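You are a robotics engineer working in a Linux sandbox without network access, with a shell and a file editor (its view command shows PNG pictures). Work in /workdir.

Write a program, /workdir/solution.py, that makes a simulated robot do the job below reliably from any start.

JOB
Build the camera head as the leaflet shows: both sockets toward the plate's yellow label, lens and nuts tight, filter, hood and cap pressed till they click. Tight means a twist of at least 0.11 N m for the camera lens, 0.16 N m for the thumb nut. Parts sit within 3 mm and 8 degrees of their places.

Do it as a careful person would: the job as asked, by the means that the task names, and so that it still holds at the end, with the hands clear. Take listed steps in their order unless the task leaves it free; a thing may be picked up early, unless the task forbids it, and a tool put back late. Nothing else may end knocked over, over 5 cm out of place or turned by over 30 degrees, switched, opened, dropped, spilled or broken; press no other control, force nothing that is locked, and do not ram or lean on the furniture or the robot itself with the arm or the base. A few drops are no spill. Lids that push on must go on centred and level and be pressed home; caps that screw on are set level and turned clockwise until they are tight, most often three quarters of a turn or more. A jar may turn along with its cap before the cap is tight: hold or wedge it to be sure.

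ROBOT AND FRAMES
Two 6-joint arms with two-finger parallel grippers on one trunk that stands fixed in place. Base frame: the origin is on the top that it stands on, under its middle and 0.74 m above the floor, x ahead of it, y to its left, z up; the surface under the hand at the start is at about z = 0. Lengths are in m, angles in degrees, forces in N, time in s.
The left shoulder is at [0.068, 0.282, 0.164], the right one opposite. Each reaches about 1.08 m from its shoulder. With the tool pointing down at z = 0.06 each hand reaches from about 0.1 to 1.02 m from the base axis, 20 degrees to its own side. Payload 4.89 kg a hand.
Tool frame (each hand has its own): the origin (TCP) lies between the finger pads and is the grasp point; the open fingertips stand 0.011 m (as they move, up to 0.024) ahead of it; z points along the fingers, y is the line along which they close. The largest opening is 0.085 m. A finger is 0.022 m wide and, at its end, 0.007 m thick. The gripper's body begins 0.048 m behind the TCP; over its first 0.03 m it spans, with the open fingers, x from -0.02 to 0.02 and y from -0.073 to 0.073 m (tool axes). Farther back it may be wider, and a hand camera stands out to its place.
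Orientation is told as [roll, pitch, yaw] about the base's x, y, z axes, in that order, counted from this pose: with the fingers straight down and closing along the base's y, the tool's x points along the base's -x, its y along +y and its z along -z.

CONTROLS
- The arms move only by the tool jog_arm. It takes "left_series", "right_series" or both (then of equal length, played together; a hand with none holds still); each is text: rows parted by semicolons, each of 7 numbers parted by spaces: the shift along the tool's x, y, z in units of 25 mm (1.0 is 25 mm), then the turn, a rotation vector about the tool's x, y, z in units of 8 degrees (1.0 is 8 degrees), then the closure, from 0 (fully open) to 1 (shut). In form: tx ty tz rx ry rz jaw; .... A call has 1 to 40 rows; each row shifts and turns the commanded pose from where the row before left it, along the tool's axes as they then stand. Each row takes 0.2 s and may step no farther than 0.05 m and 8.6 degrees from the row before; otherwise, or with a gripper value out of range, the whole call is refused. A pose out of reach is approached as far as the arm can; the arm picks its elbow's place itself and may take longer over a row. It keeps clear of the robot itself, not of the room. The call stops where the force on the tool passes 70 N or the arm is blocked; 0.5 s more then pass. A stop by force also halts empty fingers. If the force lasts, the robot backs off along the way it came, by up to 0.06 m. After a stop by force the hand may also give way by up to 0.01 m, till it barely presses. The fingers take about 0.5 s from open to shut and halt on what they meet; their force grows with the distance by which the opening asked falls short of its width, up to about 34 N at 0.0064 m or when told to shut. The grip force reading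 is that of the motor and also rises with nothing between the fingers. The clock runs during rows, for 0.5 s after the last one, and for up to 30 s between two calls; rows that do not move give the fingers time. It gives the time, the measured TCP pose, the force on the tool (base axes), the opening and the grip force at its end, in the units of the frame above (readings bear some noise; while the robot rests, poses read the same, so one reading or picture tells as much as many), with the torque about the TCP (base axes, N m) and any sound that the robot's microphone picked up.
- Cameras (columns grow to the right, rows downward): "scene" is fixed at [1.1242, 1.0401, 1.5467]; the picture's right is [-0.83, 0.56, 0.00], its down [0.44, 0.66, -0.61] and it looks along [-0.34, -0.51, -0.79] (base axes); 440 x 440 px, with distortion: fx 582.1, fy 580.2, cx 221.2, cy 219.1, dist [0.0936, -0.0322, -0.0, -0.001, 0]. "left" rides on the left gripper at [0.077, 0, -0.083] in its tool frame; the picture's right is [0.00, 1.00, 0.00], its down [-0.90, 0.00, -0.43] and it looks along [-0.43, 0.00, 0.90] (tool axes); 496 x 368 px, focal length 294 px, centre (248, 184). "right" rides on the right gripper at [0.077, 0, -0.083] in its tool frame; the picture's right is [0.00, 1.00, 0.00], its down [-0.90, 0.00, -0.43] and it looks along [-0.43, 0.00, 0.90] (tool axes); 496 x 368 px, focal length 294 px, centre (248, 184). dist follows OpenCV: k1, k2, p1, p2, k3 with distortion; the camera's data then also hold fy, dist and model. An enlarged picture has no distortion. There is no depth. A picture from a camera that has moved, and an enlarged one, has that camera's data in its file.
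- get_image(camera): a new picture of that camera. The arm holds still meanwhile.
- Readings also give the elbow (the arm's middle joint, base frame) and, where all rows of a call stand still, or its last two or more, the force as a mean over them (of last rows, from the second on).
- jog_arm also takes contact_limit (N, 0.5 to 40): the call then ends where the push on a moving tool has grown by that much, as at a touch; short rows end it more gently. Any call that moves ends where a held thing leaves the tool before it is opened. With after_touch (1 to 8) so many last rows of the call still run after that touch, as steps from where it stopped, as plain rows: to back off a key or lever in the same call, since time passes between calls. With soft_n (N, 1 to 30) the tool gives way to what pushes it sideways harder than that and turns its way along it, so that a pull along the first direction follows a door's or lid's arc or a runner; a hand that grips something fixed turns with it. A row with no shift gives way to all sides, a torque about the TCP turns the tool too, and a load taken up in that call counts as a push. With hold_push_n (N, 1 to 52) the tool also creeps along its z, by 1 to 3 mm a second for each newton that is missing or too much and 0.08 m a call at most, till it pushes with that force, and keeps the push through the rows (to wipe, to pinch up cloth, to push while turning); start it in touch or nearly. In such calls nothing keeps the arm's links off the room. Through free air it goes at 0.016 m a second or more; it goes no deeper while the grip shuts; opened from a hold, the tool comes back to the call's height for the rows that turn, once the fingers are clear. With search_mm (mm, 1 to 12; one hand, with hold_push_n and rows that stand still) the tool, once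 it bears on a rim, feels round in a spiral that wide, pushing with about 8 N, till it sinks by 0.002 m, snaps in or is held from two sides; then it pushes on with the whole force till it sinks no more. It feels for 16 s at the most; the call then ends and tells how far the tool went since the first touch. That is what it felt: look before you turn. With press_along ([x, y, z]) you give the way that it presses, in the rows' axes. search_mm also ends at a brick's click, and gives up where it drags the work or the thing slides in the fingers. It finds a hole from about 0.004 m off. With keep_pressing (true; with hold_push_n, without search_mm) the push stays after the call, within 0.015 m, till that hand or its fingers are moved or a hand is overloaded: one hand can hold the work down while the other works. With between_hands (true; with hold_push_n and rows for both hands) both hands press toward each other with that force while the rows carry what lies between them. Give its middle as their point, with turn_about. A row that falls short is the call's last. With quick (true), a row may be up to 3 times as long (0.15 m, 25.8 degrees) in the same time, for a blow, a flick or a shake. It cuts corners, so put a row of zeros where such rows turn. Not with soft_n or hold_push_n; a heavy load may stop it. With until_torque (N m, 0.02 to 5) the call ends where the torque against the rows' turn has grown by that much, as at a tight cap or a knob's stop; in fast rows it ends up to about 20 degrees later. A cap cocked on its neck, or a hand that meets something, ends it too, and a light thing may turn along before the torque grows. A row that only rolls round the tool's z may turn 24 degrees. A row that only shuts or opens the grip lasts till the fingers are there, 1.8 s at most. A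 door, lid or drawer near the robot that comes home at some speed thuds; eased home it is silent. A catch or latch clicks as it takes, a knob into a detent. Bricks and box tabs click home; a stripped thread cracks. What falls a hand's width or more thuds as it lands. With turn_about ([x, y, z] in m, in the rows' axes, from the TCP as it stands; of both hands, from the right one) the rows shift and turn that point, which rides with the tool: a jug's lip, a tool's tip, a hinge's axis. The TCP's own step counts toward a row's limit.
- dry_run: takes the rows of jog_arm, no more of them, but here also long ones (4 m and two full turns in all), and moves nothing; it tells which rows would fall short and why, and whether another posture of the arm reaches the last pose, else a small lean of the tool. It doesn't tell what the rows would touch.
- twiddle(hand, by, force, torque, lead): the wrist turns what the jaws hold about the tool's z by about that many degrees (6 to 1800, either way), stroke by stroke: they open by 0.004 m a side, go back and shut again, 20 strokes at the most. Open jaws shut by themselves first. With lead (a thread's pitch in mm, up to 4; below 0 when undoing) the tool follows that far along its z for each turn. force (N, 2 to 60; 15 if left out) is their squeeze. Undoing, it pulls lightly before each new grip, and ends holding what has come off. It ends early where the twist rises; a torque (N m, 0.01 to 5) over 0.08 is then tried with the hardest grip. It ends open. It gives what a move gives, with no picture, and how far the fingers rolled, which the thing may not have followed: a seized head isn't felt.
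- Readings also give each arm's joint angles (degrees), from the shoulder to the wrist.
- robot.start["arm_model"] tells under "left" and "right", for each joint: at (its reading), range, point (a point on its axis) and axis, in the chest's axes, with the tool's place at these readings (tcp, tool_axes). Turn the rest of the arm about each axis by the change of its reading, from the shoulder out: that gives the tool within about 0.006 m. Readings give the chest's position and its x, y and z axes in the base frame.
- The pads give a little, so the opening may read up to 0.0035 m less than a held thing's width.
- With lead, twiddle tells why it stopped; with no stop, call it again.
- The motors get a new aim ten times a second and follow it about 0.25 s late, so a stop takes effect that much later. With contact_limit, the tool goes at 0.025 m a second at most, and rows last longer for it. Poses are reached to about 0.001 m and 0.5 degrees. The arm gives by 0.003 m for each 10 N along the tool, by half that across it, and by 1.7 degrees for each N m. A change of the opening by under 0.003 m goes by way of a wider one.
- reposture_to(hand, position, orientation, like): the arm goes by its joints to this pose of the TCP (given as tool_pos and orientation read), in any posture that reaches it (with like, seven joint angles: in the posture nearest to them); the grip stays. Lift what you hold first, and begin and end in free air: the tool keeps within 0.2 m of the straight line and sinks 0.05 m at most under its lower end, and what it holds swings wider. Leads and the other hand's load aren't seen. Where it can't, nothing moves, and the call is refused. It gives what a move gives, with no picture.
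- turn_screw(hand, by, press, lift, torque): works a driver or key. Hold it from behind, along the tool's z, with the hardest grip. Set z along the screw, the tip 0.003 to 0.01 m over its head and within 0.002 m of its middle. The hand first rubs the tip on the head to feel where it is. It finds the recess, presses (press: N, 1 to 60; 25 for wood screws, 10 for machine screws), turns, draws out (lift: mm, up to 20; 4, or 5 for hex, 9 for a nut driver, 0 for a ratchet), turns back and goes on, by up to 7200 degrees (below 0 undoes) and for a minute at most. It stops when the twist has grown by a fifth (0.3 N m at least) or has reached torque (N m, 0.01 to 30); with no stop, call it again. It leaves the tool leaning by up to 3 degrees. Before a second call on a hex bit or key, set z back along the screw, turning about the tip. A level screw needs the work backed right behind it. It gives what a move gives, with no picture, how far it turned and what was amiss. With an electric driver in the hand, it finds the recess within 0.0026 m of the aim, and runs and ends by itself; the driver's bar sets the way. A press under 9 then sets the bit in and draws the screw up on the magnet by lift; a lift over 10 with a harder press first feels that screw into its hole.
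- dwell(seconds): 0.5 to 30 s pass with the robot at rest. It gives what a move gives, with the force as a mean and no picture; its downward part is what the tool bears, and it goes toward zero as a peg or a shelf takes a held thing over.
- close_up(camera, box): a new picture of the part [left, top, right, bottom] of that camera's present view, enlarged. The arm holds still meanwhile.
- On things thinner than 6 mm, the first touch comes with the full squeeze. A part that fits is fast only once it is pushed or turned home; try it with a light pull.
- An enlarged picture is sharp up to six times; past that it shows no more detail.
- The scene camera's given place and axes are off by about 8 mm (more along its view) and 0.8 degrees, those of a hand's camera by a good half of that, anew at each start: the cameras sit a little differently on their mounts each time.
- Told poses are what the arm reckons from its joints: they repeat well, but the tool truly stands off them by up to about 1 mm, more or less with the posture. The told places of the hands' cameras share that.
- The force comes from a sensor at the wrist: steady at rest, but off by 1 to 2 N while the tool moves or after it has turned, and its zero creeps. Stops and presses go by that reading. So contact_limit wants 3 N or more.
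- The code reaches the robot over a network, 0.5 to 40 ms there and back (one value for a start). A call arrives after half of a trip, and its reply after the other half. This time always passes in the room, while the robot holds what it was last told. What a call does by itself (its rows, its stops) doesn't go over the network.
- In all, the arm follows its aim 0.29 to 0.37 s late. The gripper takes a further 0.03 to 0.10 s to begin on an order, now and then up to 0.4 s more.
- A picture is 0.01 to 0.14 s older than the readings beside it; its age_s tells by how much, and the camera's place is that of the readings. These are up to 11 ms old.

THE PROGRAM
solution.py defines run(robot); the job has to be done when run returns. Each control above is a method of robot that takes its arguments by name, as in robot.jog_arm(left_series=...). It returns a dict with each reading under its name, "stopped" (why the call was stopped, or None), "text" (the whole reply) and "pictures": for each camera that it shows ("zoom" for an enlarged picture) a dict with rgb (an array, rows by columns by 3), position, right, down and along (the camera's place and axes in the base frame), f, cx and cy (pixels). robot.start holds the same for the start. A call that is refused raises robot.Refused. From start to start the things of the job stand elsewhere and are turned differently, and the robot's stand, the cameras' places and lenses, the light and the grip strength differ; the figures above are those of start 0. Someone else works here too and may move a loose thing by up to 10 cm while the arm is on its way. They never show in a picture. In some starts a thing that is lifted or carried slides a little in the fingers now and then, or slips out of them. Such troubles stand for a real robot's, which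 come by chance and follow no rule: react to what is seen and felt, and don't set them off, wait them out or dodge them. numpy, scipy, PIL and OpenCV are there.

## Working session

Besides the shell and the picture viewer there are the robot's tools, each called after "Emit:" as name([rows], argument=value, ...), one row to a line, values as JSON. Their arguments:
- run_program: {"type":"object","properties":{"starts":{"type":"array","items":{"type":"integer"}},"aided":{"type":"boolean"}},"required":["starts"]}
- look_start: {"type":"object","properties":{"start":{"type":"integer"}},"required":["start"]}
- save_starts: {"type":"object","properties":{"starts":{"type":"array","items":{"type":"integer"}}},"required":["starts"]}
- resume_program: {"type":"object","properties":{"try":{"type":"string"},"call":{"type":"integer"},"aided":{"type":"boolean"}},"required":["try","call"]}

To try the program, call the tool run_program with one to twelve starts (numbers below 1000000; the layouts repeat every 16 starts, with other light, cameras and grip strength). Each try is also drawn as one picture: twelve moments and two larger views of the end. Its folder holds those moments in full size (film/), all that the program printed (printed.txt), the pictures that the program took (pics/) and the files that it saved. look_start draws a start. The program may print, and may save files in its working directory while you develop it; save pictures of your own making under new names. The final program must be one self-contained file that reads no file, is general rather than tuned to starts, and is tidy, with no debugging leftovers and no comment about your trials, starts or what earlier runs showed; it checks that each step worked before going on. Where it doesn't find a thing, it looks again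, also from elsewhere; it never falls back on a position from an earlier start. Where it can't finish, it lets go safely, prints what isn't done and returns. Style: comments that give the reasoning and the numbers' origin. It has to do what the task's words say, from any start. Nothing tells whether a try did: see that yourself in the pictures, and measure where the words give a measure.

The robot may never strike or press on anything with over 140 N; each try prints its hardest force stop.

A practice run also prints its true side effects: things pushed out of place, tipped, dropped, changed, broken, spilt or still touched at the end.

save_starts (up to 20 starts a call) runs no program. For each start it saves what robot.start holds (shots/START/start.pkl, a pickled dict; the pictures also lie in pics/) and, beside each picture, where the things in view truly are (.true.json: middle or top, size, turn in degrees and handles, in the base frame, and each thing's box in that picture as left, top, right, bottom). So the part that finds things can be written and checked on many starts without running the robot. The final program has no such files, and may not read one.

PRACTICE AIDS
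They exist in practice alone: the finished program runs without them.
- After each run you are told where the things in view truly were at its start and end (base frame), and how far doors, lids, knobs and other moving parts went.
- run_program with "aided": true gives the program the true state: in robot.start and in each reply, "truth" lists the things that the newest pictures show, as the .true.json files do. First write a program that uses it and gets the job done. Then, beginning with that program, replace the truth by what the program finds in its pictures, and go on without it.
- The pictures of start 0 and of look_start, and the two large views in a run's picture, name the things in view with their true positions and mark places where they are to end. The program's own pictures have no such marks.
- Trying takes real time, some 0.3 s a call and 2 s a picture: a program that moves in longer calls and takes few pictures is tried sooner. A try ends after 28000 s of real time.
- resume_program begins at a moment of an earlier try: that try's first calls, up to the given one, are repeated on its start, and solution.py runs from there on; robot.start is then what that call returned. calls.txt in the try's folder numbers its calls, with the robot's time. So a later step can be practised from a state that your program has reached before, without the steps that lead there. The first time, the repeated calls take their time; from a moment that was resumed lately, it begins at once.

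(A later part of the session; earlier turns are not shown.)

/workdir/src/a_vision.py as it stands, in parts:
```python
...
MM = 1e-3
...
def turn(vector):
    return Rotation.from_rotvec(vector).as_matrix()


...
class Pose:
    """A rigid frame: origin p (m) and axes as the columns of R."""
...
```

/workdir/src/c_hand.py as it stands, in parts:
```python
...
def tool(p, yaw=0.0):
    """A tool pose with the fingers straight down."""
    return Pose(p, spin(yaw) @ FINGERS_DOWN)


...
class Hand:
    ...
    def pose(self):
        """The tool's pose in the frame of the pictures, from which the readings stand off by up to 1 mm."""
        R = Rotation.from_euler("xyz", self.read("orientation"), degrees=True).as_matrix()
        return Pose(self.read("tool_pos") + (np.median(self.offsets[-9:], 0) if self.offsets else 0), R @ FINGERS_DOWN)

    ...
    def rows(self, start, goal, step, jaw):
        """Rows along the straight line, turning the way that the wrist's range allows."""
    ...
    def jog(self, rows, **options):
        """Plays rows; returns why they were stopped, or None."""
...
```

```bash
cd /workdir && cat src/d_cal.py src/e_grip.py dev/dbg.py dev/build.sh
```

```text
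# ---------------------------------------------------------------- the hand cameras' true places

def vantage(x, y, z):
    """The tool pose that puts the hand camera at a point, with the fingers tipped out of the way below it."""
    R = turn([0, np.radians(16), 0]) @ FINGERS_DOWN
    return Pose(np.array([x, y, z]) - R @ HAND_CAMERA.p, R)


def calibrate(hand, plate):
    """Fits the camera's mount and the plate together to four views of the empty plate.

    Turning the wrist between the views tells an error of the mount from one of the plate's place.
    Returns the plate's pose, or None if the views do not agree on it.
    """
    outline = np.vstack([LABEL, RIM, NEST])
    views, poses = [], []
    for yaw, x, y, z in ((0, 0, 70, 200), (-100, 10, 0, 180), (80, 10, 0, 180), (0, 10, -40, 180)):
        yaw, y = yaw * hand.sign, y * hand.sign
        hand.move(tool(plate.p * [1, 1, 0] + spin(yaw) @ [x, y, z] * MM, yaw))
        view = hand.look_at(PLATE, plate, 18)
        guess, _ = sight(view, PLATE, plate.p * [1, 1, 0], 0.03)
        if guess is None:
            return None
        pose, _ = fit_pose([view], PLATE.outline, guess, (5, 5, 8, 1, 1, 3), (5, 3, 1.5))
        pose, _ = fit_pose([view], lambda eye: outline, pose, (5, 5, 8, 1, 1, 3), (1.5, 1, 0.7))
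        views.append(view)
        poses.append(pose)
    start = upright(poses[0].p * [1, 1, 0], poses[0].yaw)
    corners = np.array([0.07 * heading(a) + 0.014 * UP for a in range(0, 360, 90)])
    # The mount is off by some 6 mm and 0.6 degrees; the plate lies flat on the table.
    spread = np.array([6 * MM] * 3 + [np.radians(0.6)] * 3 + [0.02, 0.02, 0.7 * MM, 0.002, 0.002, 0.05])

    def mismatch(x):
        mount = Pose().nudged(x[:6])
        errors = [((view.told @ mount @ view.camera.inv() @ pose)(corners) - start.nudged(x[6:])(corners)).ravel()
                  for view, pose in zip(views, poses)]
        return np.concatenate(errors + [0.5 * MM * x / spread]) / MM

    rough = least_squares(mismatch, np.zeros(12), x_scale=spread).x
    mount, start = Pose().nudged(rough[:6]), start.nudged(rough[6:])
    x, share = fit_edges(views, lambda eye: outline,
                         lambda x, view: (start.nudged(x[6:]), view.told @ mount.nudged(x[:6])), spread, (2, 1, 0.7))
    log("calibrate", hand.side, mount.nudged(x[:6]), start.nudged(x[6:]), share)
    if share < 0.75:
        return None
    hand.mount, plate = mount.nudged(x[:6]), start.nudged(x[6:])
    return upright(plate.p * [1, 1, 0], plate.yaw)


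# ---------------------------------------------------------------- gripping

GAP = 8.0                 # mm more than a part's width: several times the error of sight and arm


def grips(part):
    """The tool poses, in the part's frame, that can hold it."""
    height = (part.tips + tip_ahead(part.width)) * MM * UP
    if part.by_wall:      # between the lugs, but not on the socket
        return [tool(WALL * heading(a) + height, a + side)
                for a in ((120, 240) if part is RING else (0, 120, 240)) for side in (90, -90)]
    return [tool(height, yaw) for yaw in range(0, 360, 90 if part.marks else 10)]


def clearance(pose, opening, posts):
    """The least gap (mm) between an upright gripper and posts (x, y, radius, top; mm) as it comes down."""
    x, y, _ = pose.inv()(np.column_stack([posts[:, :2] * MM, np.full(len(posts), pose.p[2])])).T / MM
    tips, half = -tip_ahead(opening), opening / 2
    gaps = []
    # Pads, fingers, knuckles, body and camera: from and to along x, half width, underside over the TCP.
    for x0, x1, wide, low in ((-11, 11, half + 7, tips), (-11, 11, half + 14, tips + 6),
                              (-16, 16, half + 32, tips + 30), (-20, 20, 73, 48), (-55, 100, 45, 80)):
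        beside = np.hypot(x - np.clip(x, x0, x1), y - np.clip(y, -wide, wide)) - posts[:, 2]
        gaps.append(np.maximum(beside, pose.p[2] / MM + low - posts[:, 3]))
    return np.min(gaps)


def slid(part, held, x):
    """A held part's pose in the tool frame after a shift x[:3] and a turn x[3:] about the pads."""
    if part.by_wall:      # a curved wall that slides along the pads turns the ring about its own axis
        held, x = held @ upright(MIDDLE, np.degrees(x[0] / WALL)), np.r_[0, x[1:]]
    pads = Pose([0, 0, 0.018])
    return pads @ Pose().nudged(x) @ pads.inv() @ held


def measure_hold(hand, part, held):
    """Looks how a part lies in the fingers now: its pose in the tool frame, or None if it does not show.

    One view tells little along its own line, so a slide is believed only if it fits clearly better.
    """
    view = hand.look_at(part, hand.pose @ held, 24)
    frame = view.told @ HAND_CAMERA.inv()

    def fit(start, spread):
        spread = np.r_[np.multiply(spread[:3], MM), np.radians(spread[3:])]
        x, share = fit_edges([view], part.outline, lambda x, _: (frame @ slid(part, held, start + x), view.camera),
                             spread, (1.2, 0.7, 0.4))
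        return share, start + x

    same = fit(np.zeros(6), (0.3, 0.3, 0.3, 0.2, 0.3, 0.2))
    # The pads leave it free to shift in their plane and to swing about their normal.
    swings = span(-12, 12, 1.5 if part.by_wall or part is TUBE else 4)
    starts = [np.array([x * MM, 0, z * MM, 0, np.radians(swing), 0])
              for x, swing, z in grid(span(-9, 9, 1.5), swings, span(-7.5, 12, 1.5))]
    scores = scan(view, part.outline, [frame @ slid(part, held, start) for start in starts], 0.7)
    moved = max((fit(starts[i], (3, 0.4, 3, 0.5, 4, 0.3)) for i in np.argsort(-scores)[:5]), key=lambda f: f[0])
    share, x = moved if moved[0] > same[0] + 0.12 else same
    log("hold", part.name, "same", same[0], same[1] / [MM, MM, MM, .01745, .01745, .01745], "moved", moved[0], moved[1] / [MM, MM, MM, .01745, .01745, .01745])
    return slid(part, held, x) if share > 0.3 else None


def _f(a):
    if isinstance(a, Pose):
        return f"<{(a.p/MM).round(1).tolist()} r{Rotation.from_matrix(a.R).as_rotvec(degrees=True).round(1).tolist()}>"
    if isinstance(a, np.ndarray): return str(a.round(2).tolist())
    if isinstance(a, (float, np.floating)): return f"{a:.2f}"
    if isinstance(a, (list, tuple)): return "(" + " ".join(_f(b) for b in a) + ")"
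    return str(a)
_state = {"n": 0, "t": 0}
def _w(*a):
    with open("log.txt", "a") as f: print(*a, file=f)
def log(*a): _w(f"[{_state['n']} {_state['t']}]", *[_f(b) for b in a])
_call = Hand.call
def call(self, control, **arguments):
    r = _call(self, control, **arguments)
    _state["n"] += 1; _state["t"] = r.get("t", _state["t"])
    if "truth" in r: _state["truth"] = r["truth"]
    extra = [l for l in r["text"].split("\n") if l.startswith(("heard", "stopped", "fingers", "row", "note", "fell"))]
    if control not in ("get_image", "close_up"):
        opt = {k: v for k, v in arguments.items() if not k.endswith("series")}
        p = self.pose
        _w(f"    ({_state['n']} {r['t']}) {self.side[0]} {control[:3]}{opt if opt else ''} p={_f((p.p/MM).round(1))} o={_f(self.read('orientation'))} F={_f(self.read('ft_force'))} w={self.opening:.1f}", " | ".join(e[:110] for e in extra))
    return r
Hand.call = call
#!/bin/bash
cd /workdir; cat src/a_vision.py src/b_parts.py src/c_hand.py src/d_cal.py src/e_grip.py src/f_job.py dev/dbg.py "$@" > solution.py; python3 -c "exec(open('/workdir/solution.py').read())"; date
```

```bash
cd /workdir && ls runs | tail -20 && cat runs/015_*5*/log.txt | cut -c1-230 | head -150
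```

```text
005_start14
006_start14
007_start14
008_start14
009_start14
010_start14
011_start14
012_start0
012_start12
012_start3
012_start5
012_start6
012_start9
013_start5
014_start0
014_start12
014_start6
014_start9
015_start2
015_start5
    (1 2.4) l jog p=[541.1, 430.1, 398.8] o=[-0.1, 16.1, 0.0] F=[-0.1, -0.9, 0.7] w=85.2 
    (2 4.9) r jog p=[541.1, -230.6, 398.7] o=[0.1, 15.7, 0.1] F=[0.1, 0.3, -1.1] w=85.2 
[4 4.9] spot plate 0.90 <[495.3, 80.7, 0.0] r[0.0, -0.0, 12.5]> 0.76
    (5 8.5) l jog p=[495.2, 150.9, 199.7] o=[0.1, -0.1, 0.1] F=[0.0, -0.1, 0.2] w=85.2 
    (6 9.4) l jog p=[495.3, 151.2, 199.8] o=[0.0, -0.1, 0.1] F=[-0.2, -0.1, 0.1] w=85.2 
    (8 12.7) l jog p=[493.1, 70.8, 180.4] o=[0.0, 0.1, -100.0] F=[0.9, -1.6, -4.0] w=85.2 
    (10 18.1) l jog p=[497.4, 90.5, 179.9] o=[0.1, 0.3, 79.7] F=[-0.9, 0.7, 3.7] w=85.2 
    (12 20.8) l jog p=[506.1, 40.1, 179.6] o=[0.2, -0.1, 0.3] F=[-0.2, -0.1, 0.1] w=85.2 
[13 20.8] calibrate left <[2.6, 0.1, 1.9] r[-0.2, -0.1, -0.1]> <[491.2, 81.3, -0.1] r[0.0, -0.1, 12.6]> 0.97
    (14 25.0) l jog p=[542.0, 429.9, 398.5] o=[-0.1, 16.2, 0.0] F=[0.3, -1.8, 0.6] w=85.2 
    (15 28.3) r jog p=[490.6, 11.1, 200.1] o=[-0.1, 0.1, 0.0] F=[0.0, -0.2, -0.1] w=85.2 
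    (16 29.2) r jog p=[490.6, 11.2, 200.1] o=[-0.1, 0.1, 0.0] F=[-0.5, -0.2, 0.2] w=85.2 
    (18 32.5) r jog p=[489.6, 91.4, 181.1] o=[0.0, 0.2, 99.9] F=[-1.4, -3.9, 2.7] w=85.2 
    (20 37.9) r jog p=[493.5, 71.4, 180.6] o=[0.0, 0.2, -80.2] F=[1.4, 3.7, -3.1] w=85.2 
    (22 40.8) r jog p=[500.8, 121.4, 179.5] o=[-0.2, 0.0, 0.3] F=[-0.2, -0.3, -0.6] w=85.2 
[23 40.8] calibrate right <[3.5, 0.8, -0.9] r[0.4, -0.3, -0.2]> <[491.4, 80.7, -0.0] r[0.0, -0.1, 12.5]> 0.96
    (24 44.8) r jog p=[540.6, -231.0, 396.6] o=[0.5, 15.9, 0.2] F=[0.1, 0.9, -0.5] w=85.2 
[26 44.8] spot camera 0.81 <[491.8, -98.5, 0.0] r[0.0, -0.0, 10.7]> 0.90
[27 44.8] spot cap 0.99 <[633.3, -33.5, 0.0] r[0.0, -0.0, -0.0]> 0.96
[28 44.8] spot hood 0.90 <[630.5, -186.8, -0.0] r[0.0, -0.0, 0.0]> 0.88
[29 44.8] spot filter 0.98 <[495.7, -233.1, 0.0] r[-0.0, -0.0, -0.0]> 1.00
[30 44.8] spot lens 0.93 <[490.6, -160.5, 0.0] r[-0.0, -0.0, -0.0]> 0.73
[31 44.8] spot nut 0.71 <[673.9, -458.7, -0.0] r[0.0, -0.0, -0.0]> 0.28
[32 44.8] spot nut 0.65 <[510.0, 149.7, 0.0] r[0.0, 0.0, 0.0]> 0.25
[33 44.8] spot nut 0.65 <[423.9, 92.8, -0.0] r[0.0, 0.0, -0.0]> 0.32
[34 44.8] spot nut 0.64 <[595.4, -550.2, 0.0] r[0.0, -0.0, -0.0]> 0.26
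[35 44.8] spot nut 0.63 <[673.9, -458.8, -0.0] r[0.0, -0.0, -0.0]> 0.28
[36 44.8] spot nut 0.62 <[464.8, 16.6, 0.0] r[0.0, 0.0, 0.0]> 0.34
[37 44.8] spot spacer 0.87 <[400.6, -114.6, 8.0] r[0.0, 0.0, 0.0]> 0.91
[38 44.8] spot spacer 0.85 <[400.7, -224.7, 8.0] r[0.0, 0.0, 0.0]> 0.92
[39 44.8] spot spacer 0.85 <[400.6, -169.6, 8.0] r[0.0, 0.0, 0.0]> 0.92
[41 44.8] spot ring light 0.80 <[422.1, 266.1, 0.0] r[-0.0, 0.0, 5.4]> 0.93
[42 44.8] spot diffuser 0.96 <[364.1, 482.1, -0.0] r[-0.0, -0.0, -34.2]> 0.93
[43 44.8] spot nut 0.85 <[648.0, 397.0, 0.0] r[-0.0, 0.0, 0.0]> 1.00
[44 44.8] spot nut 0.71 <[598.2, 316.9, 0.0] r[-0.0, -0.0, -0.0]> 1.00
[45 44.8] spot nut 0.70 <[677.1, 644.9, -0.0] r[-0.0, 0.0, 0.0]> 0.30
[46 44.8] spot nut 0.64 <[315.4, 318.3, -0.0] r[0.0, -0.0, -0.0]> 0.30
[47 44.8] spot nut 0.64 <[492.1, 271.4, -0.0] r[0.0, -0.0, 0.0]> 0.32
[48 44.8] spot nut 0.63 <[593.3, 750.1, 0.0] r[-0.0, -0.0, -0.0]> 0.26
[49 44.8] spot laser 0.97 <[620.5, 209.9, 0.0] r[0.0, 0.0, -0.0]> 0.90
[50 44.8] spot laser 0.96 <[618.9, 172.3, 0.0] r[0.0, 0.0, -0.0]> 0.88
[50 44.8] fetch camera <[491.8, -98.5, 0.0] r[0.0, -0.0, 10.7]> yaw 10.74 clear 2.76
    (51 53.2) r jog p=[491.6, -99.6, 104.1] o=[-0.2, 0.3, 10.6] F=[-0.6, -0.1, 0.5] w=52.1 
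[52 53.2] sight <[492.1, -98.6, 0.0] r[-0.0, 0.0, 11.1]> 0.88
    (53 54.3) r jog p=[492.2, -98.7, 82.1] o=[0.1, -0.1, 11.1] F=[-0.4, -0.2, 0.0] w=52.1 
    (54 57.0) r jog{'contact_limit': 5.0} p=[492.9, -98.1, 44.0] o=[0.1, -0.1, 11.1] F=[0.1, -0.1, 0.3] w=52.1 
    (55 58.2) r jog p=[492.9, -97.9, 44.2] o=[0.1, -0.2, 11.1] F=[0.0, 0.2, 0.2] w=43.9 
[56 58.2] gripped <[492.0, -98.1, -0.1] r[-0.0, 0.0, 11.1]> 0.78
[56 58.2] insert camera <[491.4, 80.7, 14.0] r[0.0, 0.0, 12.5]> yaw 12.53 merit 7.19
    (57 61.5) r jog p=[492.4, 81.5, 194.8] o=[0.0, 0.1, 12.5] F=[-0.2, -0.7, -1.5] w=43.9 
[58 61.5] watch <[491.7, 80.1, 0.0] r[-0.0, -0.0, 12.6]> 0.77
    (59 63.4) r jog p=[492.8, 80.7, 83.8] o=[0.1, -0.2, 12.5] F=[-0.4, 0.1, -1.1] w=43.9 
[60 63.4] hold camera same 0.74 [-0.26, -0.06, 0.09, -0.01, 0.17, 0.02] moved 0.73 [-0.46, -0.05, 0.26, -0.06, 0.07, 0.06]
    (61 65.1) r jog p=[491.2, 80.7, 71.4] o=[-0.1, -0.7, 12.5] F=[-0.5, 0.1, -0.9] w=43.9 
    (62 66.1) r jog p=[492.4, 80.3, 77.8] o=[0.4, -0.3, 12.5] F=[-0.4, -0.4, -1.3] w=43.9 
    (63 67.2) r jog p=[492.0, 81.8, 71.5] o=[-0.1, -0.6, 12.5] F=[-0.3, -0.6, -1.5] w=43.9 
    (64 68.2) r jog p=[492.0, 80.6, 77.0] o=[0.1, 0.2, 12.5] F=[-0.2, -0.2, -1.5] w=43.9 
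    (65 69.3) r jog p=[491.3, 81.2, 71.9] o=[-0.1, -0.5, 12.5] F=[0.1, 0.2, -1.1] w=43.9 
    (66 70.4) r jog p=[492.9, 80.9, 77.0] o=[-0.1, -0.5, 12.5] F=[-0.5, -0.3, -1.3] w=43.9 
    (67 71.4) r jog p=[491.4, 80.6, 71.9] o=[0.4, -0.3, 13.0] F=[0.1, -0.3, -1.0] w=43.9 
    (68 73.3) r jog{'contact_limit': 5.0} p=[492.4, 81.0, 63.9] o=[0.1, -0.3, 12.6] F=[-0.3, 0.3, -1.2] w=43.9 stopped in row 7 (right hand): the force on the tool changed by as much as was asked; the commanded pose now l
[68 73.3] lower 19.55
[69 73.3] hold camera same 0.58 [-0.02, 0.0, 0.04, -0.02, 0.08, 0.07] moved 0.58 [-0.04, 0.01, 0.08, -0.05, 0.12, 0.15]
    (70 75.0) r jog{'contact_limit': 7.0} p=[491.9, 80.7, 58.4] o=[0.1, -0.5, 12.7] F=[-0.7, -1.3, 3.8] w=43.9 
[70 75.0] lowered 14.00
    (71 76.5) r jog p=[491.9, 80.8, 58.4] o=[0.1, -0.4, 12.7] F=[0.5, -0.3, 0.4] w=52.3 
    (72 78.7) r jog p=[490.8, 80.8, 197.8] o=[0.1, -0.5, 12.7] F=[0.4, -0.4, -0.1] w=52.3 
    (73 82.2) r jog p=[550.7, 93.5, 220.8] o=[-0.3, 0.2, 102.4] F=[-1.2, -3.3, 1.7] w=85.2 
[74 82.2] plate <[491.6, 80.4, -0.1] r[0.0, -0.0, 12.7]> 0.86
[75 82.2] inspect camera [-0.12, 0.31, -0.49] 0.05 0.93
[75 82.2] fetch lens <[490.6, -160.5, 0.0] r[-0.0, -0.0, -0.0]> yaw 70.00 clear 13.10
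    (76 85.7) r jog p=[489.2, -159.6, 110.3] o=[0.3, -0.1, 70.0] F=[-0.7, -2.4, 1.5] w=43.9 
[77 85.7] sight <[490.6, -160.6, -0.1] r[0.0, -0.0, 0.0]> 0.79
    (78 86.8) r jog p=[491.0, -160.8, 80.1] o=[0.2, -0.1, 70.0] F=[-1.3, -2.4, 1.7] w=43.9 
    (79 89.1) r jog{'contact_limit': 5.0} p=[490.4, -160.3, 51.3] o=[-0.3, 0.1, 70.0] F=[0.2, -0.1, -0.4] w=43.9 
    (80 91.0) r jog p=[490.0, -160.6, 51.5] o=[-0.2, 0.1, 70.0] F=[0.2, -0.1, -0.8] w=35.3 
[81 91.0] gripped <[490.4, -160.3, -0.2] r[-0.0, -0.0, 0.0]> 0.87
[81 91.0] insert lens <[491.6, 80.4, 58.0] r[0.0, 0.0, 122.7]> yaw -167.35 merit -1.84
    (82 96.3) r jog p=[491.8, 80.6, 202.1] o=[-0.3, -0.1, -167.4] F=[-0.9, -2.5, 0.1] w=35.3 
[83 96.3] watch <[491.6, 80.1, 0.0] r[-0.0, -0.0, 12.5]> 0.80
    (84 97.8) r jog p=[492.8, 79.5, 132.2] o=[-0.1, 0.4, -167.4] F=[-0.8, -1.8, 0.5] w=35.3 
[85 97.8] hold lens same 0.62 [-0.21, 0.02, 0.38, -0.01, 0.19, -0.0] moved 0.63 [-0.36, 0.01, 0.62, -0.07, 0.32, -0.0]
    (86 99.4) r jog p=[491.7, 80.5, 118.7] o=[-0.3, -0.3, -167.4] F=[-0.5, -2.0, 0.9] w=35.3 
    (87 101.1) r jog{'contact_limit': 5.0} p=[492.2, 80.2, 113.1] o=[-0.3, -0.3, -167.4] F=[-0.3, 0.6, -0.1] w=35.3 stopped in row 6 (right hand): the force on the tool changed by as much as was asked; the commanded pose now l
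[87 101.1] lower 60.98
[88 101.1] hold lens same 0.62 [-0.08, 0.0, 0.14, -0.05, 0.09, -0.0] moved 0.63 [-0.13, 0.0, 0.23, -0.13, 0.14, 0.0]
    (89 110.0) r jog p=[491.6, 81.6, 112.4] o=[0.0, -0.6, -116.2] F=[1.9, 8.3, -6.4] w=35.3 
    (90 110.8) r jog p=[491.7, 81.1, 112.4] o=[0.0, -0.4, -124.0] F=[3.1, 9.5, -7.7] w=35.3 
    (91 112.2) r jog{'contact_limit': 4} p=[491.7, 81.2, 115.2] o=[0.0, -0.6, -124.0] F=[-0.7, 0.8, -2.8] w=35.3 
[91 112.2] caught None 59.76
[91 112.2] SETBACK the lens did not catch its thread
    (92 116.3) r jog p=[492.6, -158.4, 84.1] o=[0.1, 0.6, -123.9] F=[-2.1, 0.5, 27.6] w=34.8 
    (93 119.2) r jog{'contact_limit': 5.0} p=[492.2, -158.8, 64.8] o=[0.1, 0.5, -124.3] F=[1.3, 1.6, 1.1] w=34.3 stopped in row 12 (right hand): the force on the tool changed by as much as was asked; the commanded pose now 
    (94 120.7) r jog p=[491.9, -159.0, 64.8] o=[0.1, 0.4, -124.3] F=[-0.4, -0.5, -0.1] w=43.9 
    (95 122.8) r jog p=[492.4, -158.7, 199.6] o=[-0.6, -0.1, -124.4] F=[-0.2, -0.7, -0.6] w=43.9 
    (96 127.2) r jog p=[541.1, -228.9, 399.1] o=[0.0, 16.0, 0.2] F=[-2.2, -4.0, 2.3] w=84.7 
[96 127.2] fetch lens <[490.4, -160.3, -0.2] r[-0.0, -0.0, 0.0]> yaw 10.00 clear 18.81
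    (97 130.7) r jog p=[490.9, -162.0, 111.0] o=[0.0, 0.0, 9.8] F=[-2.5, -5.3, 3.4] w=44.9 
[98 130.7] sight <[497.6, -149.7, -0.2] r[0.0, -0.0, 0.0]> 0.23
[98 130.7] SETBACK the lens is not where it was
    (99 133.8) r jog p=[540.7, -228.5, 399.1] o=[-0.3, 15.8, 0.0] F=[-2.5, -4.4, 2.4] w=84.7 
    (100 135.1) r jog p=[540.8, -229.8, 399.5] o=[0.0, 16.2, 0.1] F=[-2.6, -4.1, 3.2] w=84.7 
[102 135.1] spot lens 0.89 <[491.5, -150.5, -0.0] r[0.0, -0.0, 0.0]> 0.48
[103 135.1] spot lens 0.76 <[693.9, 152.0, 0.0] r[-0.0, -0.0, -0.0]> 0.08
[104 135.1] spot lens 0.74 <[455.9, 14.3, -0.0] r[0.0, 0.0, -0.0]> 0.21
[105 135.1] spot lens 0.73 <[697.9, 23.6, 0.0] r[-0.0, -0.0, -0.0]> 0.13
    (106 137.1) l jog p=[541.4, 430.2, 398.9] o=[-0.1, 16.2, 0.0] F=[0.2, -0.9, 1.0] w=85.2 
[108 137.1] spot lens 0.78 <[522.2, 151.4, 0.0] r[0.0, -0.0, 0.0]> 0.23
[109 137.1] spot lens 0.74 <[699.5, 569.8, -0.0] r[0.0, 0.0, 0.0]> 0.11
[110 137.1] spot lens 0.74 <[700.1, 318.6, -0.0] r[-0.0, 0.0, -0.0]> 0.11
[111 137.1] spot lens 0.74 <[464.0, 157.1, 0.0] r[0.0, -0.0, -0.0]> 0.18
    (112 140.3) r jog p=[471.8, -49.9, 318.9] o=[0.1, 15.9, 0.2] F=[-1.6, -4.6, 2.9] w=84.7 
[114 140.3] spot lens 0.82 <[502.8, -178.4, -0.0] r[-0.0, 0.0, -0.0]> 0.40
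[115 140.3] spot lens 0.79 <[290.9, 205.5, -0.0] r[0.0, -0.0, 0.0]> 0.20
[116 140.3] spot lens 0.73 <[402.4, -138.9, -0.0] r[-0.0, -0.0, -0.0]> 0.19
[117 140.3] spot lens 0.72 <[285.9, 86.7, 0.0] r[0.0, -0.0, 0.0]> 0.22
    (118 143.5) r jog p=[540.1, -230.3, 399.2] o=[0.0, 16.1, -0.4] F=[-2.4, -3.9, 2.4] w=84.7 
    (119 146.0) l jog p=[470.8, 249.7, 318.9] o=[0.2, 15.7, 0.0] F=[0.1, -0.2, 0.9] w=85.2 
[121 146.0] spot lens 0.76 <[440.3, 132.5, -0.0] r[-0.0, 0.0, 0.0]> 0.26
[122 146.0] spot lens 0.75 <[289.1, 244.9, 0.0] r[-0.0, -0.0, 0.0]> 0.23
[123 146.0] spot lens 0.74 <[463.4, 147.4, 0.0] r[0.0, -0.0, -0.0]> 0.24
[124 146.0] spot lens 0.73 <[298.4, 197.5, 0.0] r[0.0, 0.0, -0.0]> 0.18
    (125 149.1) l jog p=[541.3, 430.5, 398.3] o=[-0.2, 16.3, 0.0] F=[0.2, -0.9, 1.0] w=85.2 
    (126 151.1) r jog p=[631.6, -199.9, 299.6] o=[0.0, 16.1, 0.1] F=[-2.6, -4.4, 3.3] w=84.7 
[128 151.1] spot lens 0.81 <[475.4, -153.2, 0.0] r[0.0, -0.0, -0.0]> 0.43
[129 151.1] spot lens 0.76 <[547.2, 30.4, -0.0] r[0.0, 0.0, -0.0]> 0.21
[130 151.1] spot lens 0.74 None 0.00
[131 151.1] spot lens 0.73 <[708.1, 78.0, 0.0] r[-0.0, 0.0, 0.0]> 0.11
    (132 154.0) r jog p=[540.6, -230.4, 398.4] o=[0.1, 15.8, 0.1] F=[-2.5, -4.5, 2.6] w=84.7 
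    (133 156.0) l jog p=[631.2, 400.0, 299.5] o=[-0.1, 15.8, -0.1] F=[-0.4, -0.5, 0.9] w=85.2 
[135 156.0] spot lens 0.77 <[471.1, 157.0, -0.0] r[0.0, 0.0, -0.0]> 0.14
[136 156.0] spot lens 0.75 <[703.6, 535.8, -0.0] r[-0.0, -0.0, -0.0]> 0.14
[137 156.0] spot lens 0.73 <[709.8, 309.6, -0.0] r[-0.0, -0.0, 0.0]> 0.16
[138 156.0] spot lens 0.73 <[706.2, 242.2, -0.0] r[-0.0, 0.0, 0.0]> 0.11
    (139 158.9) l jog p=[541.4, 430.4, 398.8] o=[0.1, 15.8, 0.1] F=[0.6, -0.7, 0.7] w=85.2 
    (140 161.0) r jog p=[450.6, -320.2, 319.0] o=[0.1, 15.8, 0.1] F=[-1.6, -4.2, 3.1] w=84.7 
[142 161.0] spot lens 0.83 <[506.4, -136.4, 0.0] r[0.0, 0.0, 0.0]> 0.34
[143 161.0] spot lens 0.76 <[487.3, -10.1, -0.0] r[0.0, -0.0, 0.0]> 0.11
[144 161.0] spot lens 0.74 <[403.0, -194.2, -0.0] r[0.0, 0.0, 0.0]> 0.22
[145 161.0] spot lens 0.72 <[268.3, -44.3, 0.0] r[-0.0, 0.0, 0.0]> 0.19
    (146 164.0) r jog p=[541.7, -229.8, 398.4] o=[-0.3, 16.1, 0.0] F=[-2.5, -4.7, 2.7] w=84.7 
    (147 166.3) l jog p=[450.6, 518.7, 319.2] o=[0.1, 16.0, 0.1] F=[0.0, -0.8, 0.8] w=85.2 
[149 166.3] spot lens 0.75 <[336.9, 313.5, -0.0] r[0.0, -0.0, 0.0]> 0.16
[150 166.3] spot lens 0.74 <[284.5, 317.0, -0.0] r[0.0, 0.0, -0.0]> 0.15
[151 166.3] spot lens 0.71 <[332.6, 306.2, -0.0] r[0.0, 0.0, -0.0]> 0.21
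[152 166.3] spot lens 0.69 <[273.9, 331.6, 0.0] r[0.0, -0.0, 0.0]> 0.07
[152 166.3] SETBACK the lens is nowhere to be seen
    (153 169.3) l jog p=[541.6, 430.2, 399.0] o=[-0.1, 16.3, 0.0] F=[-0.2, -0.7, 0.7] w=85.2 
    (154 170.6) r jog p=[541.7, -229.8, 398.5] o=[-0.3, 16.1, 0.0] F=[-2.2, -4.4, 3.1] w=84.7 
[156 170.6] spot lens 0.88 <[491.3, -150.5, -0.0] r[0.0, 0.0, -0.0]> 0.50
```

View /workdir/start0/pics/000_scene.png

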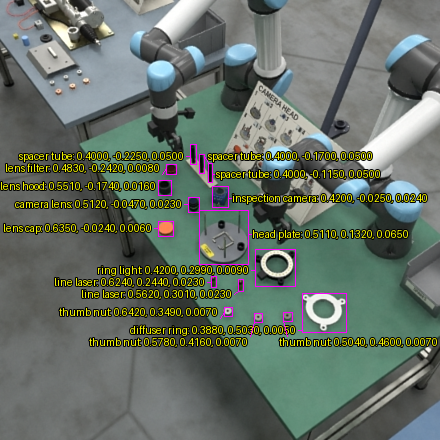

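```bash
cd /workdir && ls runs/015_start5 runs/013_start5; sed -n 60,75p runs/015_start5/calls.txt | cut -c1-400; grep -rh "commanded pose" runs/*/printed.txt runs/*/log.txt | cut -c1-600 | sed 's/.*stopped/stopped/' | sort | uniq -c | sort -rn | head
```

```text
runs/013_start5:
calls.txt
film
film.png
log.txt
pics
printed.txt
solution.py

runs/015_start5:
calls.txt
film
film.png
log.txt
pics
printed.txt
solution.py
60 63.4 s close_up
61 65.1 s jog_arm
62 66.1 s jog_arm
63 67.2 s jog_arm
64 68.2 s jog_arm
65 69.3 s jog_arm
66 70.4 s jog_arm
67 71.4 s jog_arm
68 73.3 s jog_arm
69 73.3 s close_up
70 75.0 s jog_arm
71 76.5 s jog_arm
72 78.7 s jog_arm
73 82.2 s jog_arm
74 82.2 s close_up
75 82.2 s close_up
      2 stopped in row 7 (right hand): the force on the tool changed by as much as was asked; the commanded pose now l
      2 stopped in row 4 (right hand): the force on the tool changed by as much as was asked; the commanded pose now lies on the row's line, as far along as the tool got
      2 stopped in row 13 (right hand): the force on the tool changed by as much as was asked; the commanded pose now lies on the row's line, as far along as the tool got
      2 stopped in row 12 (right hand): the force on the tool changed by as much as was asked; the commanded pose now 
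      1 stopped in row 9 (right hand): the force on the tool changed by as much as was asked; the commanded pose now lies on the row's line, as far along as the tool got 44.4
      1 stopped in row 9 (right hand): the force on the tool changed by as much as was asked; the commanded pose now lies on the row's line, as far along as the tool got
      1 stopped in row 9 (left hand): the force on the tool changed by as much as was asked; the commanded pose now lies on the row's line, as far along as the tool got
      1 stopped in row 8 (right hand): the force on the tool changed by as much as was asked; the commanded pose now lies on the row's line, as far along as the tool got
      1 stopped in row 7 (right hand): the force on the tool changed by as much as was asked; the commanded pose now lies on the row's line, as far along as the tool got 67.2
      1 stopped in row 7 (right hand): the force on the tool changed by as much as was asked; the commanded pose now lies on the row's line, as far along as the tool got 52.1
```

```bash
cd /workdir && cat dev/off.py dev/det2.py dev/mont.py; ls dev
```

```text
import sys,json,glob,time,re,os;sys.path.insert(0,'dev')
exec(open('src/a_vision.py').read()+open('src/b_parts.py').read()+open('src/c_hand.py').read())
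from vis0 import load,sheet
def mk(c): return Pose().nudged(np.array(c)*[MM,MM,MM,.017453,.017453,.017453])
NM={'head plate':PLATE,'inspection camera':CAMERA,'camera lens':LENS,'lens filter':FILTER,'lens hood':HOOD,'lens cap':CAP,'spacer tube':TUBE,'line laser':LASER,'thumb nut':NUT,'ring light':RING,'diffuser ring':DIFFUSER}
def mounts(run):
    M={}
    for l in open(run+'/log.txt'):
        m=re.search(r'calibrate (\w+) <(\[.*?\]) r(\[.*?\])>',l)
        if m: M[m[1]]=mk(eval(m[2])+eval(m[3]))
    return M
def foot(t):
    p=NM[t['name']];y=t['yaw']-90;c=np.array([*t['centre'][:2],p.stand*MM])
    if p is CAMERA: c-=7*MM*heading(y)
    if p is DIFFUSER: c+=9.7*MM*heading(y)
    return upright(c,y)
def draw(v,pose,o,sc=2):
    im=cv2.resize(np.clip(v.image,0,255).astype(np.uint8),None,fx=sc,fy=sc,interpolation=cv2.INTER_AREA if sc<1 else cv2.INTER_CUBIC)
    if pose is None: return im
    o=o[((v.camera.p-pose(o[:,:3]))*(o[:,6:9]@pose.R.T)).sum(1)>0]
    for u,w in (v.pixels(pose(o[:,:3]))+.5)*sc-.5:
        if 0<=u<im.shape[1]-1 and 0<=w<im.shape[0]-1: cv2.circle(im,(int(round(u*8)),int(round(w*8))),7,(255,0,255),-1,cv2.LINE_AA,3)
    return im
def view(f,M,g=None):
    p=load(f);b=mat_balance(p['rgb'])
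    return View(p,b if b is not None else (g if g is not None else np.ones(3)),M)
exec(open('dev/off.py').read())
import collections
wide=collections.defaultdict(lambda:([],[]));zoom=collections.defaultdict(lambda:([],[],[]))
out=[]
for run in ['runs/013_start5']+sorted(glob.glob('runs/014_*')):
    M=mounts(run);s=run.split('start')[1]
    T=json.load(open(f'shots/{s}/pics/000_scene.true.json'))['things']
    for side in ('left','right'):
        f=sorted(glob.glob(f'{run}/pics/*_{side}.png'))[-1];v=view(f,M[side]);n=int(os.path.basename(f)[:3])
        mine=[t for t in T if t['name']!='head plate' and (t['centre'][1]>0.1)==(side=='left')]
        for nm,part in NM.items():
            if not any(t['name']==nm for t in mine): continue
            c=search(v,part.zones,np.array([.5,v.camera.p[1],part.stand*MM]),np.array([.22,.33]),max(1,part.radius/25)*MM)
            for sc,p in c:
                d=[(np.linalg.norm((foot(t).p-p)[:2]),t['name']) for t in T]
                if min(x for x,k in d if k==nm)<0.008: wide[nm][0].append(round(sc,2))
                else: wide[nm][1].append((round(sc,2),min(d)[1][-6:] if min(d)[0]<.08 else str(p[:2].round(2))))
        for k,t in enumerate(mine):
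            z=view(f'{run}/pics/{n+1+k:03d}_zoom.png',M[side]);P=foot(t);part=NM[t['name']]
            t0=time.time();pose,q=sight(z,part,P.p,0.012)
            zoom[t['name']][0].append(round(q,2));zoom[t['name']][2].append(None if pose is None else (np.linalg.norm(pose.p-P.p)/MM).round(1) if not part.marks else round(wrap(pose.yaw-P.yaw,part.period)))
            if q<.7: out.append(draw(z,pose,part.outline((pose or P).inv()(z.camera.p)),.5))
            for nm,o in NM.items():
                if o is not part and o.radius<40 and part.radius<40:
                    q=sight(z,o,P.p*[1,1,0]+UP*o.stand*MM,0.012)[1]
                    if q>.3: zoom[nm][1].append((round(q,2),t['name'][-6:]))
F=lambda a:str(a).replace('np.float64','').replace('(','').replace(')','').replace("'",'')
for nm in wide: print(nm,'\n  wide',len(wide[nm][0]),sorted(wide[nm][0])[:5],F(sorted(wide[nm][1])[::-1][:5]),'\n  zoom',F(sorted(zoom[nm][0])[:6]),'err',F(zoom[nm][2][:6]),'false',F(sorted(zoom[nm][1])[::-1][:3]))
if out: sheet(out[:18],6)
import sys,glob
from PIL import Image, ImageDraw
cols=int(sys.argv[1]); sc=float(sys.argv[2])
fs=sys.argv[3:]
ims=[Image.open(f).convert('RGB') for f in fs]
ims=[i.resize((int(i.width*sc),int(i.height*sc)),Image.LANCZOS) for i in ims]
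w=max(i.width for i in ims);h=max(i.height for i in ims)
W=Image.new('RGB',(w*cols,h*((len(ims)+cols-1)//cols)))
d=ImageDraw.Draw(W)
for k,i in enumerate(ims):
    W.paste(i,((k%cols)*w,(k//cols)*h)); d.text(((k%cols)*w+3,(k//cols)*h+3),fs[k].split('/')[-1][:-4],fill=(255,255,0))
W.save('/workdir/dev/m.png')
build.sh
dbg.py
det1.py
det2.py
geo1.py
geo2.py
geo3.py
geo4.py
geo5.py
geo6.py
geo7.py
geo8.py
ih1.py
layouts.py
lib0.py
m.png
m1.png
m2.png
mont.py
off.py
plate14.json
vis0.py
x1.py
x2.py
x3.py
x4.py
x5.py
x6.py
xlib.py
```

```bash
cd /workdir && cat > dev/x7.py <<'EOF'

def run(robot):
    readings = dict(robot.start)
    h = Hand(robot, "left", readings)
    aim = h.pose
    def go(goal, step, tag, **o):
        nonlocal aim
        h.jog(h.rows(aim, goal, step, 0.5), **o); aim = goal
        e = h.pose
        print(tag, ((e.p-goal.p)/MM).round(2), Rotation.from_matrix(e.R@goal.R.T).as_rotvec(degrees=True).round(2))
    for x, y, yaw in ((0.5,0.1,0),(0.46,0.15,70)):
        go(tool([x,y,0.25],yaw),0.03,"trav")
        for rep in range(2):
            go(tool([x,y,0.225],yaw),0.02,"fast")
            for z in (0.218,0.212,0.206): go(tool([x,y,z],yaw),0.004,"4mm ")
            for z in (0.203,0.2,0.197): go(tool([x,y,z],yaw),0.002,"2mm ",contact_limit=8)
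            go(tool([x,y,0.25],yaw),0.02,"up  ")
        for k in range(1,7): go(tool([x+0.0004*k,y+0.0004*k,0.25-0.003*k],yaw),0.002,"diag")
EOF
dev/build.sh dev/x7.py
```

```text
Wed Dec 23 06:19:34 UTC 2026
```

Emit:
run_program(starts=[5])

```text
start 5: the program ran to its end; ended at 52 s after 46 calls; force stops 0; side effects: none; picture: runs/016_start5/film.png
truly, at the start (base frame, m): head plate middle [0.49, 0.08, 0.065], turned 103.0 degrees; inspection camera middle [0.498, -0.097, 0.024], turned 101.0 degrees; line laser middle [0.618, 0.172, 0.023], turned 84.0 degrees; line laser middle [0.619, 0.209, 0.023], turned 123.0 degrees; spacer tube middle [0.4, -0.225, 0.05], turned 90.0 degrees; spacer tube middle [0.4, -0.17, 0.05], turned 90.0 degrees; spacer tube middle [0.4, -0.115, 0.05], turned 90.0 degrees; ring light middle [0.422, 0.266, 0.009], turned 95.0 degrees; diffuser ring middle [0.356, 0.488, 0.005], turned 56.0 degrees; camera lens middle [0.49, -0.161, 0.023], turned 83.0 degrees; lens filter middle [0.495, -0.233, 0.008], turned 57.0 degrees; lens hood middle [0.63, -0.187, 0.016], turned 93.0 degrees; lens cap middle [0.633, -0.034, 0.006], turned 80.0 degrees; thumb nut middle [0.598, 0.316, 0.007], turned 59.0 degrees; thumb nut middle [0.523, 0.463, 0.007], turned 100.0 degrees; thumb nut middle [0.648, 0.396, 0.007], turned 77.0 degrees
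truly, at the end (base frame, m): head plate middle [0.49, 0.08, 0.065], turned 103.0 degrees; inspection camera middle [0.498, -0.097, 0.024], turned 101.0 degrees; line laser middle [0.618, 0.172, 0.023], turned 84.0 degrees; line laser middle [0.619, 0.209, 0.023], turned 123.0 degrees; spacer tube middle [0.4, -0.225, 0.05], turned 90.0 degrees; spacer tube middle [0.4, -0.17, 0.05], turned 90.0 degrees; spacer tube middle [0.4, -0.115, 0.05], turned 90.0 degrees; ring light middle [0.422, 0.266, 0.009], turned 95.0 degrees; diffuser ring middle [0.356, 0.488, 0.005], turned 56.0 degrees; camera lens middle [0.49, -0.161, 0.023], turned 83.0 degrees; lens filter middle [0.495, -0.233, 0.008], turned 57.0 degrees; lens hood middle [0.63, -0.187, 0.016], turned 93.0 degrees; lens cap middle [0.633, -0.034, 0.006], turned 80.0 degrees; thumb nut middle [0.598, 0.316, 0.007], turned 59.0 degrees; thumb nut middle [0.523, 0.463, 0.007], turned 100.0 degrees; thumb nut middle [0.648, 0.396, 0.007], turned 77.0 degrees
trav [-0.2 -0.7  0.1] [0.1 0.  0. ]
fast [-0.3 -0.6  0. ] [0.  0.1 0. ]
4mm  [-0.4 -0.7 -0.2] [0. 0. 0.]
4mm  [-0.4 -0.5 -0.1] [0. 0. 0.]
4mm  [-0.6 -0.5 -0.3] [0. 0. 0.]
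2mm  [-0.4 -0.7 -0.2] [0. 0. 0.]
2mm  [-0.4 -0.4 -0.3] [0. 0. 0.]
2mm  [-0.5 -0.5  0. ] [0. 0. 0.]
up   [-0.7 -0.5  0.3] [0. 0. 0.]
fast [-0.5 -0.4  0.1] [0.  0.1 0. ]
4mm  [-0.6 -0.6  0.2] [0. 0. 0.]
4mm  [-0.6 -0.7  0.3] [0. 0. 0.]
4mm  [-0.1  0.1  0. ] [0. 0. 0.]
2mm  [-0.5 -0.6  0. ] [0. 0. 0.]
2mm  [-0.5 -0.4  0.3] [0. 0. 0.]
2mm  [-0.5 -0.3 -0.1] [0. 0. 0.]
up   [-0.4 -0.3  0.5] [0. 0. 0.]
diag [-0.2 -0.3  0. ] [0. 0. 0.]
diag [-0.7 -0.5  0.2] [0. 0. 0.]
diag [-0.3 -0.3  0.2] [0. 0. 0.]
diag [-0.1 -0.   0.2] [0. 0. 0.]
diag [-0.5 -0.7  0.1] [0. 0. 0.]
diag [-0.1 -0.2  0.3] [0. 0. 0.]
trav [-0.6  0.1  0.4] [-0.16 -0.15  0.2 ]
fast [-0.7  0.   0.2] [-0.03 -0.09  0.1 ]
4mm  [-0.4  0.   0.1] [-0.03 -0.09  0.1 ]
4mm  [-0.4  0.1 -0.3] [-0.03 -0.09  0.1 ]
4mm  [-0.6  0.   0.6] [-0.03 -0.09  0.1 ]
2mm  [-0.4 -0.1  0.3] [-0.03 -0.09  0.1 ]
2mm  [-0.5 -0.1  0.5] [-0.03 -0.09  0.1 ]
2mm  [-0.2 -0.3  0.2] [-0.03 -0.09  0.1 ]
up   [-0.9  0.   0.4] [-0.07 -0.19  0.1 ]
fast [-0.8  0.1  0.3] [-0.03 -0.09  0.1 ]
4mm  [-0.3 -0.2  0.6] [-0.03 -0.09  0.1 ]
4mm  [-0.6 -0.1  0.5] [-0.03 -0.09  0.1 ]
4mm  [-0.3 -0.2  0. ] [-0.03 -0.09  0.1 ]
2mm  [-0.4  0.  -0.1] [-0.03 -0.09  0.1 ]
2mm  [-0.4  0.   0. ] [-0.03 -0.09  0.1 ]
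2mm  [-0.3 -0.2  0. ] [-0.03 -0.09  0.1 ]
up   [-0.4  0.   0.4] [-0.07 -0.19  0.1 ]
diag [-0.2  0.1  0.2] [-0.03 -0.09  0.1 ]
diag [-0.   0.5  0.6] [-0.03 -0.09  0.1 ]
diag [-0.5  0.2  0.2] [-0.03 -0.09  0.1 ]
diag [0.1 0.4 0.3] [-0.03 -0.09  0.1 ]
diag [-0.4 -0.2  0.2] [-0.03 -0.09  0.1 ]
diag [-0.1  0.   0.5] [-0.03 -0.09  0.1 ]
```

```bash
cd /workdir && cat > dev/x7.py <<'EOF'

def run(robot):
    readings = dict(robot.start)
    h = Hand(robot, "right", readings)
    aim = tool(h.pose.p)
    def go(goal, step, tag, meas=False, **o):
        nonlocal aim
        rows = h.rows(h.pose if meas else aim, goal, step, 0.5)
        h.jog(rows, **o)
        for r in rows: aim = aim @ Pose(np.multiply(r[:3], .025), turn(np.radians(8)*np.array(r[3:6])))
        e = h.pose
        print(tag, ((e.p-aim.p)/MM).round(1), Rotation.from_matrix(e.R@aim.R.T).as_rotvec(degrees=True).round(2), '| goal', ((e.p-goal.p)/MM).round(1), Rotation.from_matrix(e.R@goal.R.T).as_rotvec(degrees=True).round(2))
    for x, y, yaw in ((0.49,0.08,12),):
        go(tool([x,y,0.25],yaw),0.03,"trav")
        for meas in (False, True, False):
            go(tool([x,y,0.18],yaw),0.02,"fast", meas)
            for k in range(3):
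                go(tool([x,y,0.17],yaw),0.004,"down", meas)
                go(tool([x,y,0.176],yaw),0.004,"up  ", meas)
            go(tool([x,y,0.25],yaw),0.02,"rise", meas)
EOF
dev/build.sh dev/x7.py
```

```text
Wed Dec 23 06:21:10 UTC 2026
```

Emit:
run_program(starts=[5])

```text
start 5: the program ran to its end; ended at 31 s after 25 calls; force stops 0; side effects: none; picture: runs/017_start5/film.png
truly, at the start (base frame, m): head plate middle [0.49, 0.08, 0.065], turned 103.0 degrees; inspection camera middle [0.498, -0.097, 0.024], turned 101.0 degrees; line laser middle [0.618, 0.172, 0.023], turned 84.0 degrees; line laser middle [0.619, 0.209, 0.023], turned 123.0 degrees; spacer tube middle [0.4, -0.225, 0.05], turned 90.0 degrees; spacer tube middle [0.4, -0.17, 0.05], turned 90.0 degrees; spacer tube middle [0.4, -0.115, 0.05], turned 90.0 degrees; ring light middle [0.422, 0.266, 0.009], turned 95.0 degrees; diffuser ring middle [0.356, 0.488, 0.005], turned 56.0 degrees; camera lens middle [0.49, -0.161, 0.023], turned 83.0 degrees; lens filter middle [0.495, -0.233, 0.008], turned 57.0 degrees; lens hood middle [0.63, -0.187, 0.016], turned 93.0 degrees; lens cap middle [0.633, -0.034, 0.006], turned 80.0 degrees; thumb nut middle [0.598, 0.316, 0.007], turned 59.0 degrees; thumb nut middle [0.523, 0.463, 0.007], turned 100.0 degrees; thumb nut middle [0.648, 0.396, 0.007], turned 77.0 degrees
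truly, at the end (base frame, m): head plate middle [0.49, 0.08, 0.065], turned 103.0 degrees; inspection camera middle [0.498, -0.097, 0.024], turned 101.0 degrees; line laser middle [0.618, 0.172, 0.023], turned 84.0 degrees; line laser middle [0.619, 0.209, 0.023], turned 123.0 degrees; spacer tube middle [0.4, -0.225, 0.05], turned 90.0 degrees; spacer tube middle [0.4, -0.17, 0.05], turned 90.0 degrees; spacer tube middle [0.4, -0.115, 0.05], turned 90.0 degrees; ring light middle [0.422, 0.266, 0.009], turned 95.0 degrees; diffuser ring middle [0.356, 0.488, 0.005], turned 56.0 degrees; camera lens middle [0.49, -0.161, 0.023], turned 83.0 degrees; lens filter middle [0.495, -0.233, 0.008], turned 57.0 degrees; lens hood middle [0.63, -0.187, 0.016], turned 93.0 degrees; lens cap middle [0.633, -0.034, 0.006], turned 80.0 degrees; thumb nut middle [0.598, 0.316, 0.007], turned 59.0 degrees; thumb nut middle [0.523, 0.463, 0.007], turned 100.0 degrees; thumb nut middle [0.648, 0.396, 0.007], turned 77.0 degrees
trav [ 0.1  0.2 -0.6] [-0.08 -0.12 -0.2 ] | goal [ 0.1  0.2 -0.6] [-0.08 -0.12 -0.2 ]
fast [ 0.3 -0.3  0. ] [-0.08 -0.12 -0.2 ] | goal [ 0.3 -0.3  0. ] [-0.08 -0.12 -0.2 ]
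down [-0.2 -0.2 -0.7] [-0.08 -0.12 -0.2 ] | goal [-0.2 -0.2 -0.7] [-0.08 -0.12 -0.2 ]
up   [ 0.  -0.1 -0.7] [-0.08 -0.12 -0.2 ] | goal [ 0.  -0.1 -0.7] [-0.08 -0.12 -0.2 ]
down [ 0.1 -0.2 -0.1] [-0.08 -0.12 -0.2 ] | goal [ 0.1 -0.2 -0.1] [-0.08 -0.12 -0.2 ]
up   [ 0.1 -0.1  0. ] [-0.08 -0.12 -0.2 ] | goal [ 0.1 -0.1  0. ] [-0.08 -0.12 -0.2 ]
down [ 0.1 -0.3 -0.6] [-0.08 -0.12 -0.2 ] | goal [ 0.1 -0.3 -0.6] [-0.08 -0.12 -0.2 ]
up   [ 0.1 -0.4 -0.5] [-0.08 -0.12 -0.2 ] | goal [ 0.1 -0.4 -0.5] [-0.08 -0.12 -0.2 ]
rise [-0.1 -0.3 -0.3] [-0.06 -0.22 -0.2 ] | goal [-0.1 -0.3 -0.3] [-0.06 -0.22 -0.2 ]
fast [ 0.3 -0.4 -0.2] [0.17 0.14 0.1 ] | goal [0.1 0.  0.1] [0.23 0.36 0.3 ]
down [-0.1 -0.4 -0.7] [ 0.06  0.22 -0.1 ] | goal [-0.3 -0.1 -0.5] [-0.12  0.08 -0.2 ]
up   [-0.1  0.4 -0.1] [-0.06  0.29 -0.3 ] | goal [-0.1  0.8  0.6] [-0.12  0.08 -0.2 ]
down [ 0.5 -0.1 -0.2] [ 0.2   0.04 -0.  ] | goal [ 0.7 -0.4 -0.1] [ 0.26 -0.25  0.3 ]
up   [0.6 0.  0.1] [ 0.08  0.12 -0.2 ] | goal [0.1 0.1 0.3] [-0.12  0.08 -0.2 ]
down [0.5 0.2 0.2] [-0.04  0.2   0.1 ] | goal [-0.1  0.2  0.1] [-0.12  0.08  0.3 ]
up   [0.2 0.3 0.3] [ 0.22 -0.06 -0.1 ] | goal [-0.3  0.1  0.1] [ 0.26 -0.25 -0.2 ]
rise [-0.3  0.2  0.2] [ 0.22 -0.06 -0.3 ] | goal [-0.5  0.1 -0.1] [ 0.   0.  -0.2]
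fast [0.3 0.5 0.3] [-0.02  0.1  -0.2 ] | goal [0.3 0.5 0.3] [-0.02  0.1  -0.2 ]
down [-0.1  0.4 -0.1] [-0.02  0.1  -0.2 ] | goal [-0.1  0.4 -0.1] [-0.02  0.1  -0.2 ]
up   [-0.1  0.1  0.2] [-0.02  0.1  -0.2 ] | goal [-0.1  0.1  0.2] [-0.02  0.1  -0.2 ]
down [0.  0.3 0.5] [-0.02  0.1  -0.2 ] | goal [0.  0.3 0.5] [-0.02  0.1  -0.2 ]
up   [0.  0.3 0.5] [-0.02  0.1  -0.2 ] | goal [0.  0.3 0.5] [-0.02  0.1  -0.2 ]
down [0.  0.2 0. ] [-0.02  0.1  -0.2 ] | goal [0.  0.2 0. ] [-0.02  0.1  -0.2 ]
up   [0.  0.4 0.1] [-0.02  0.1  -0.2 ] | goal [0.  0.4 0.1] [-0.02  0.1  -0.2 ]
rise [-0.4  0.2  0.1] [-0.   0.  -0.2] | goal [-0.4  0.2  0.1] [ 0.   0.  -0.2]
```

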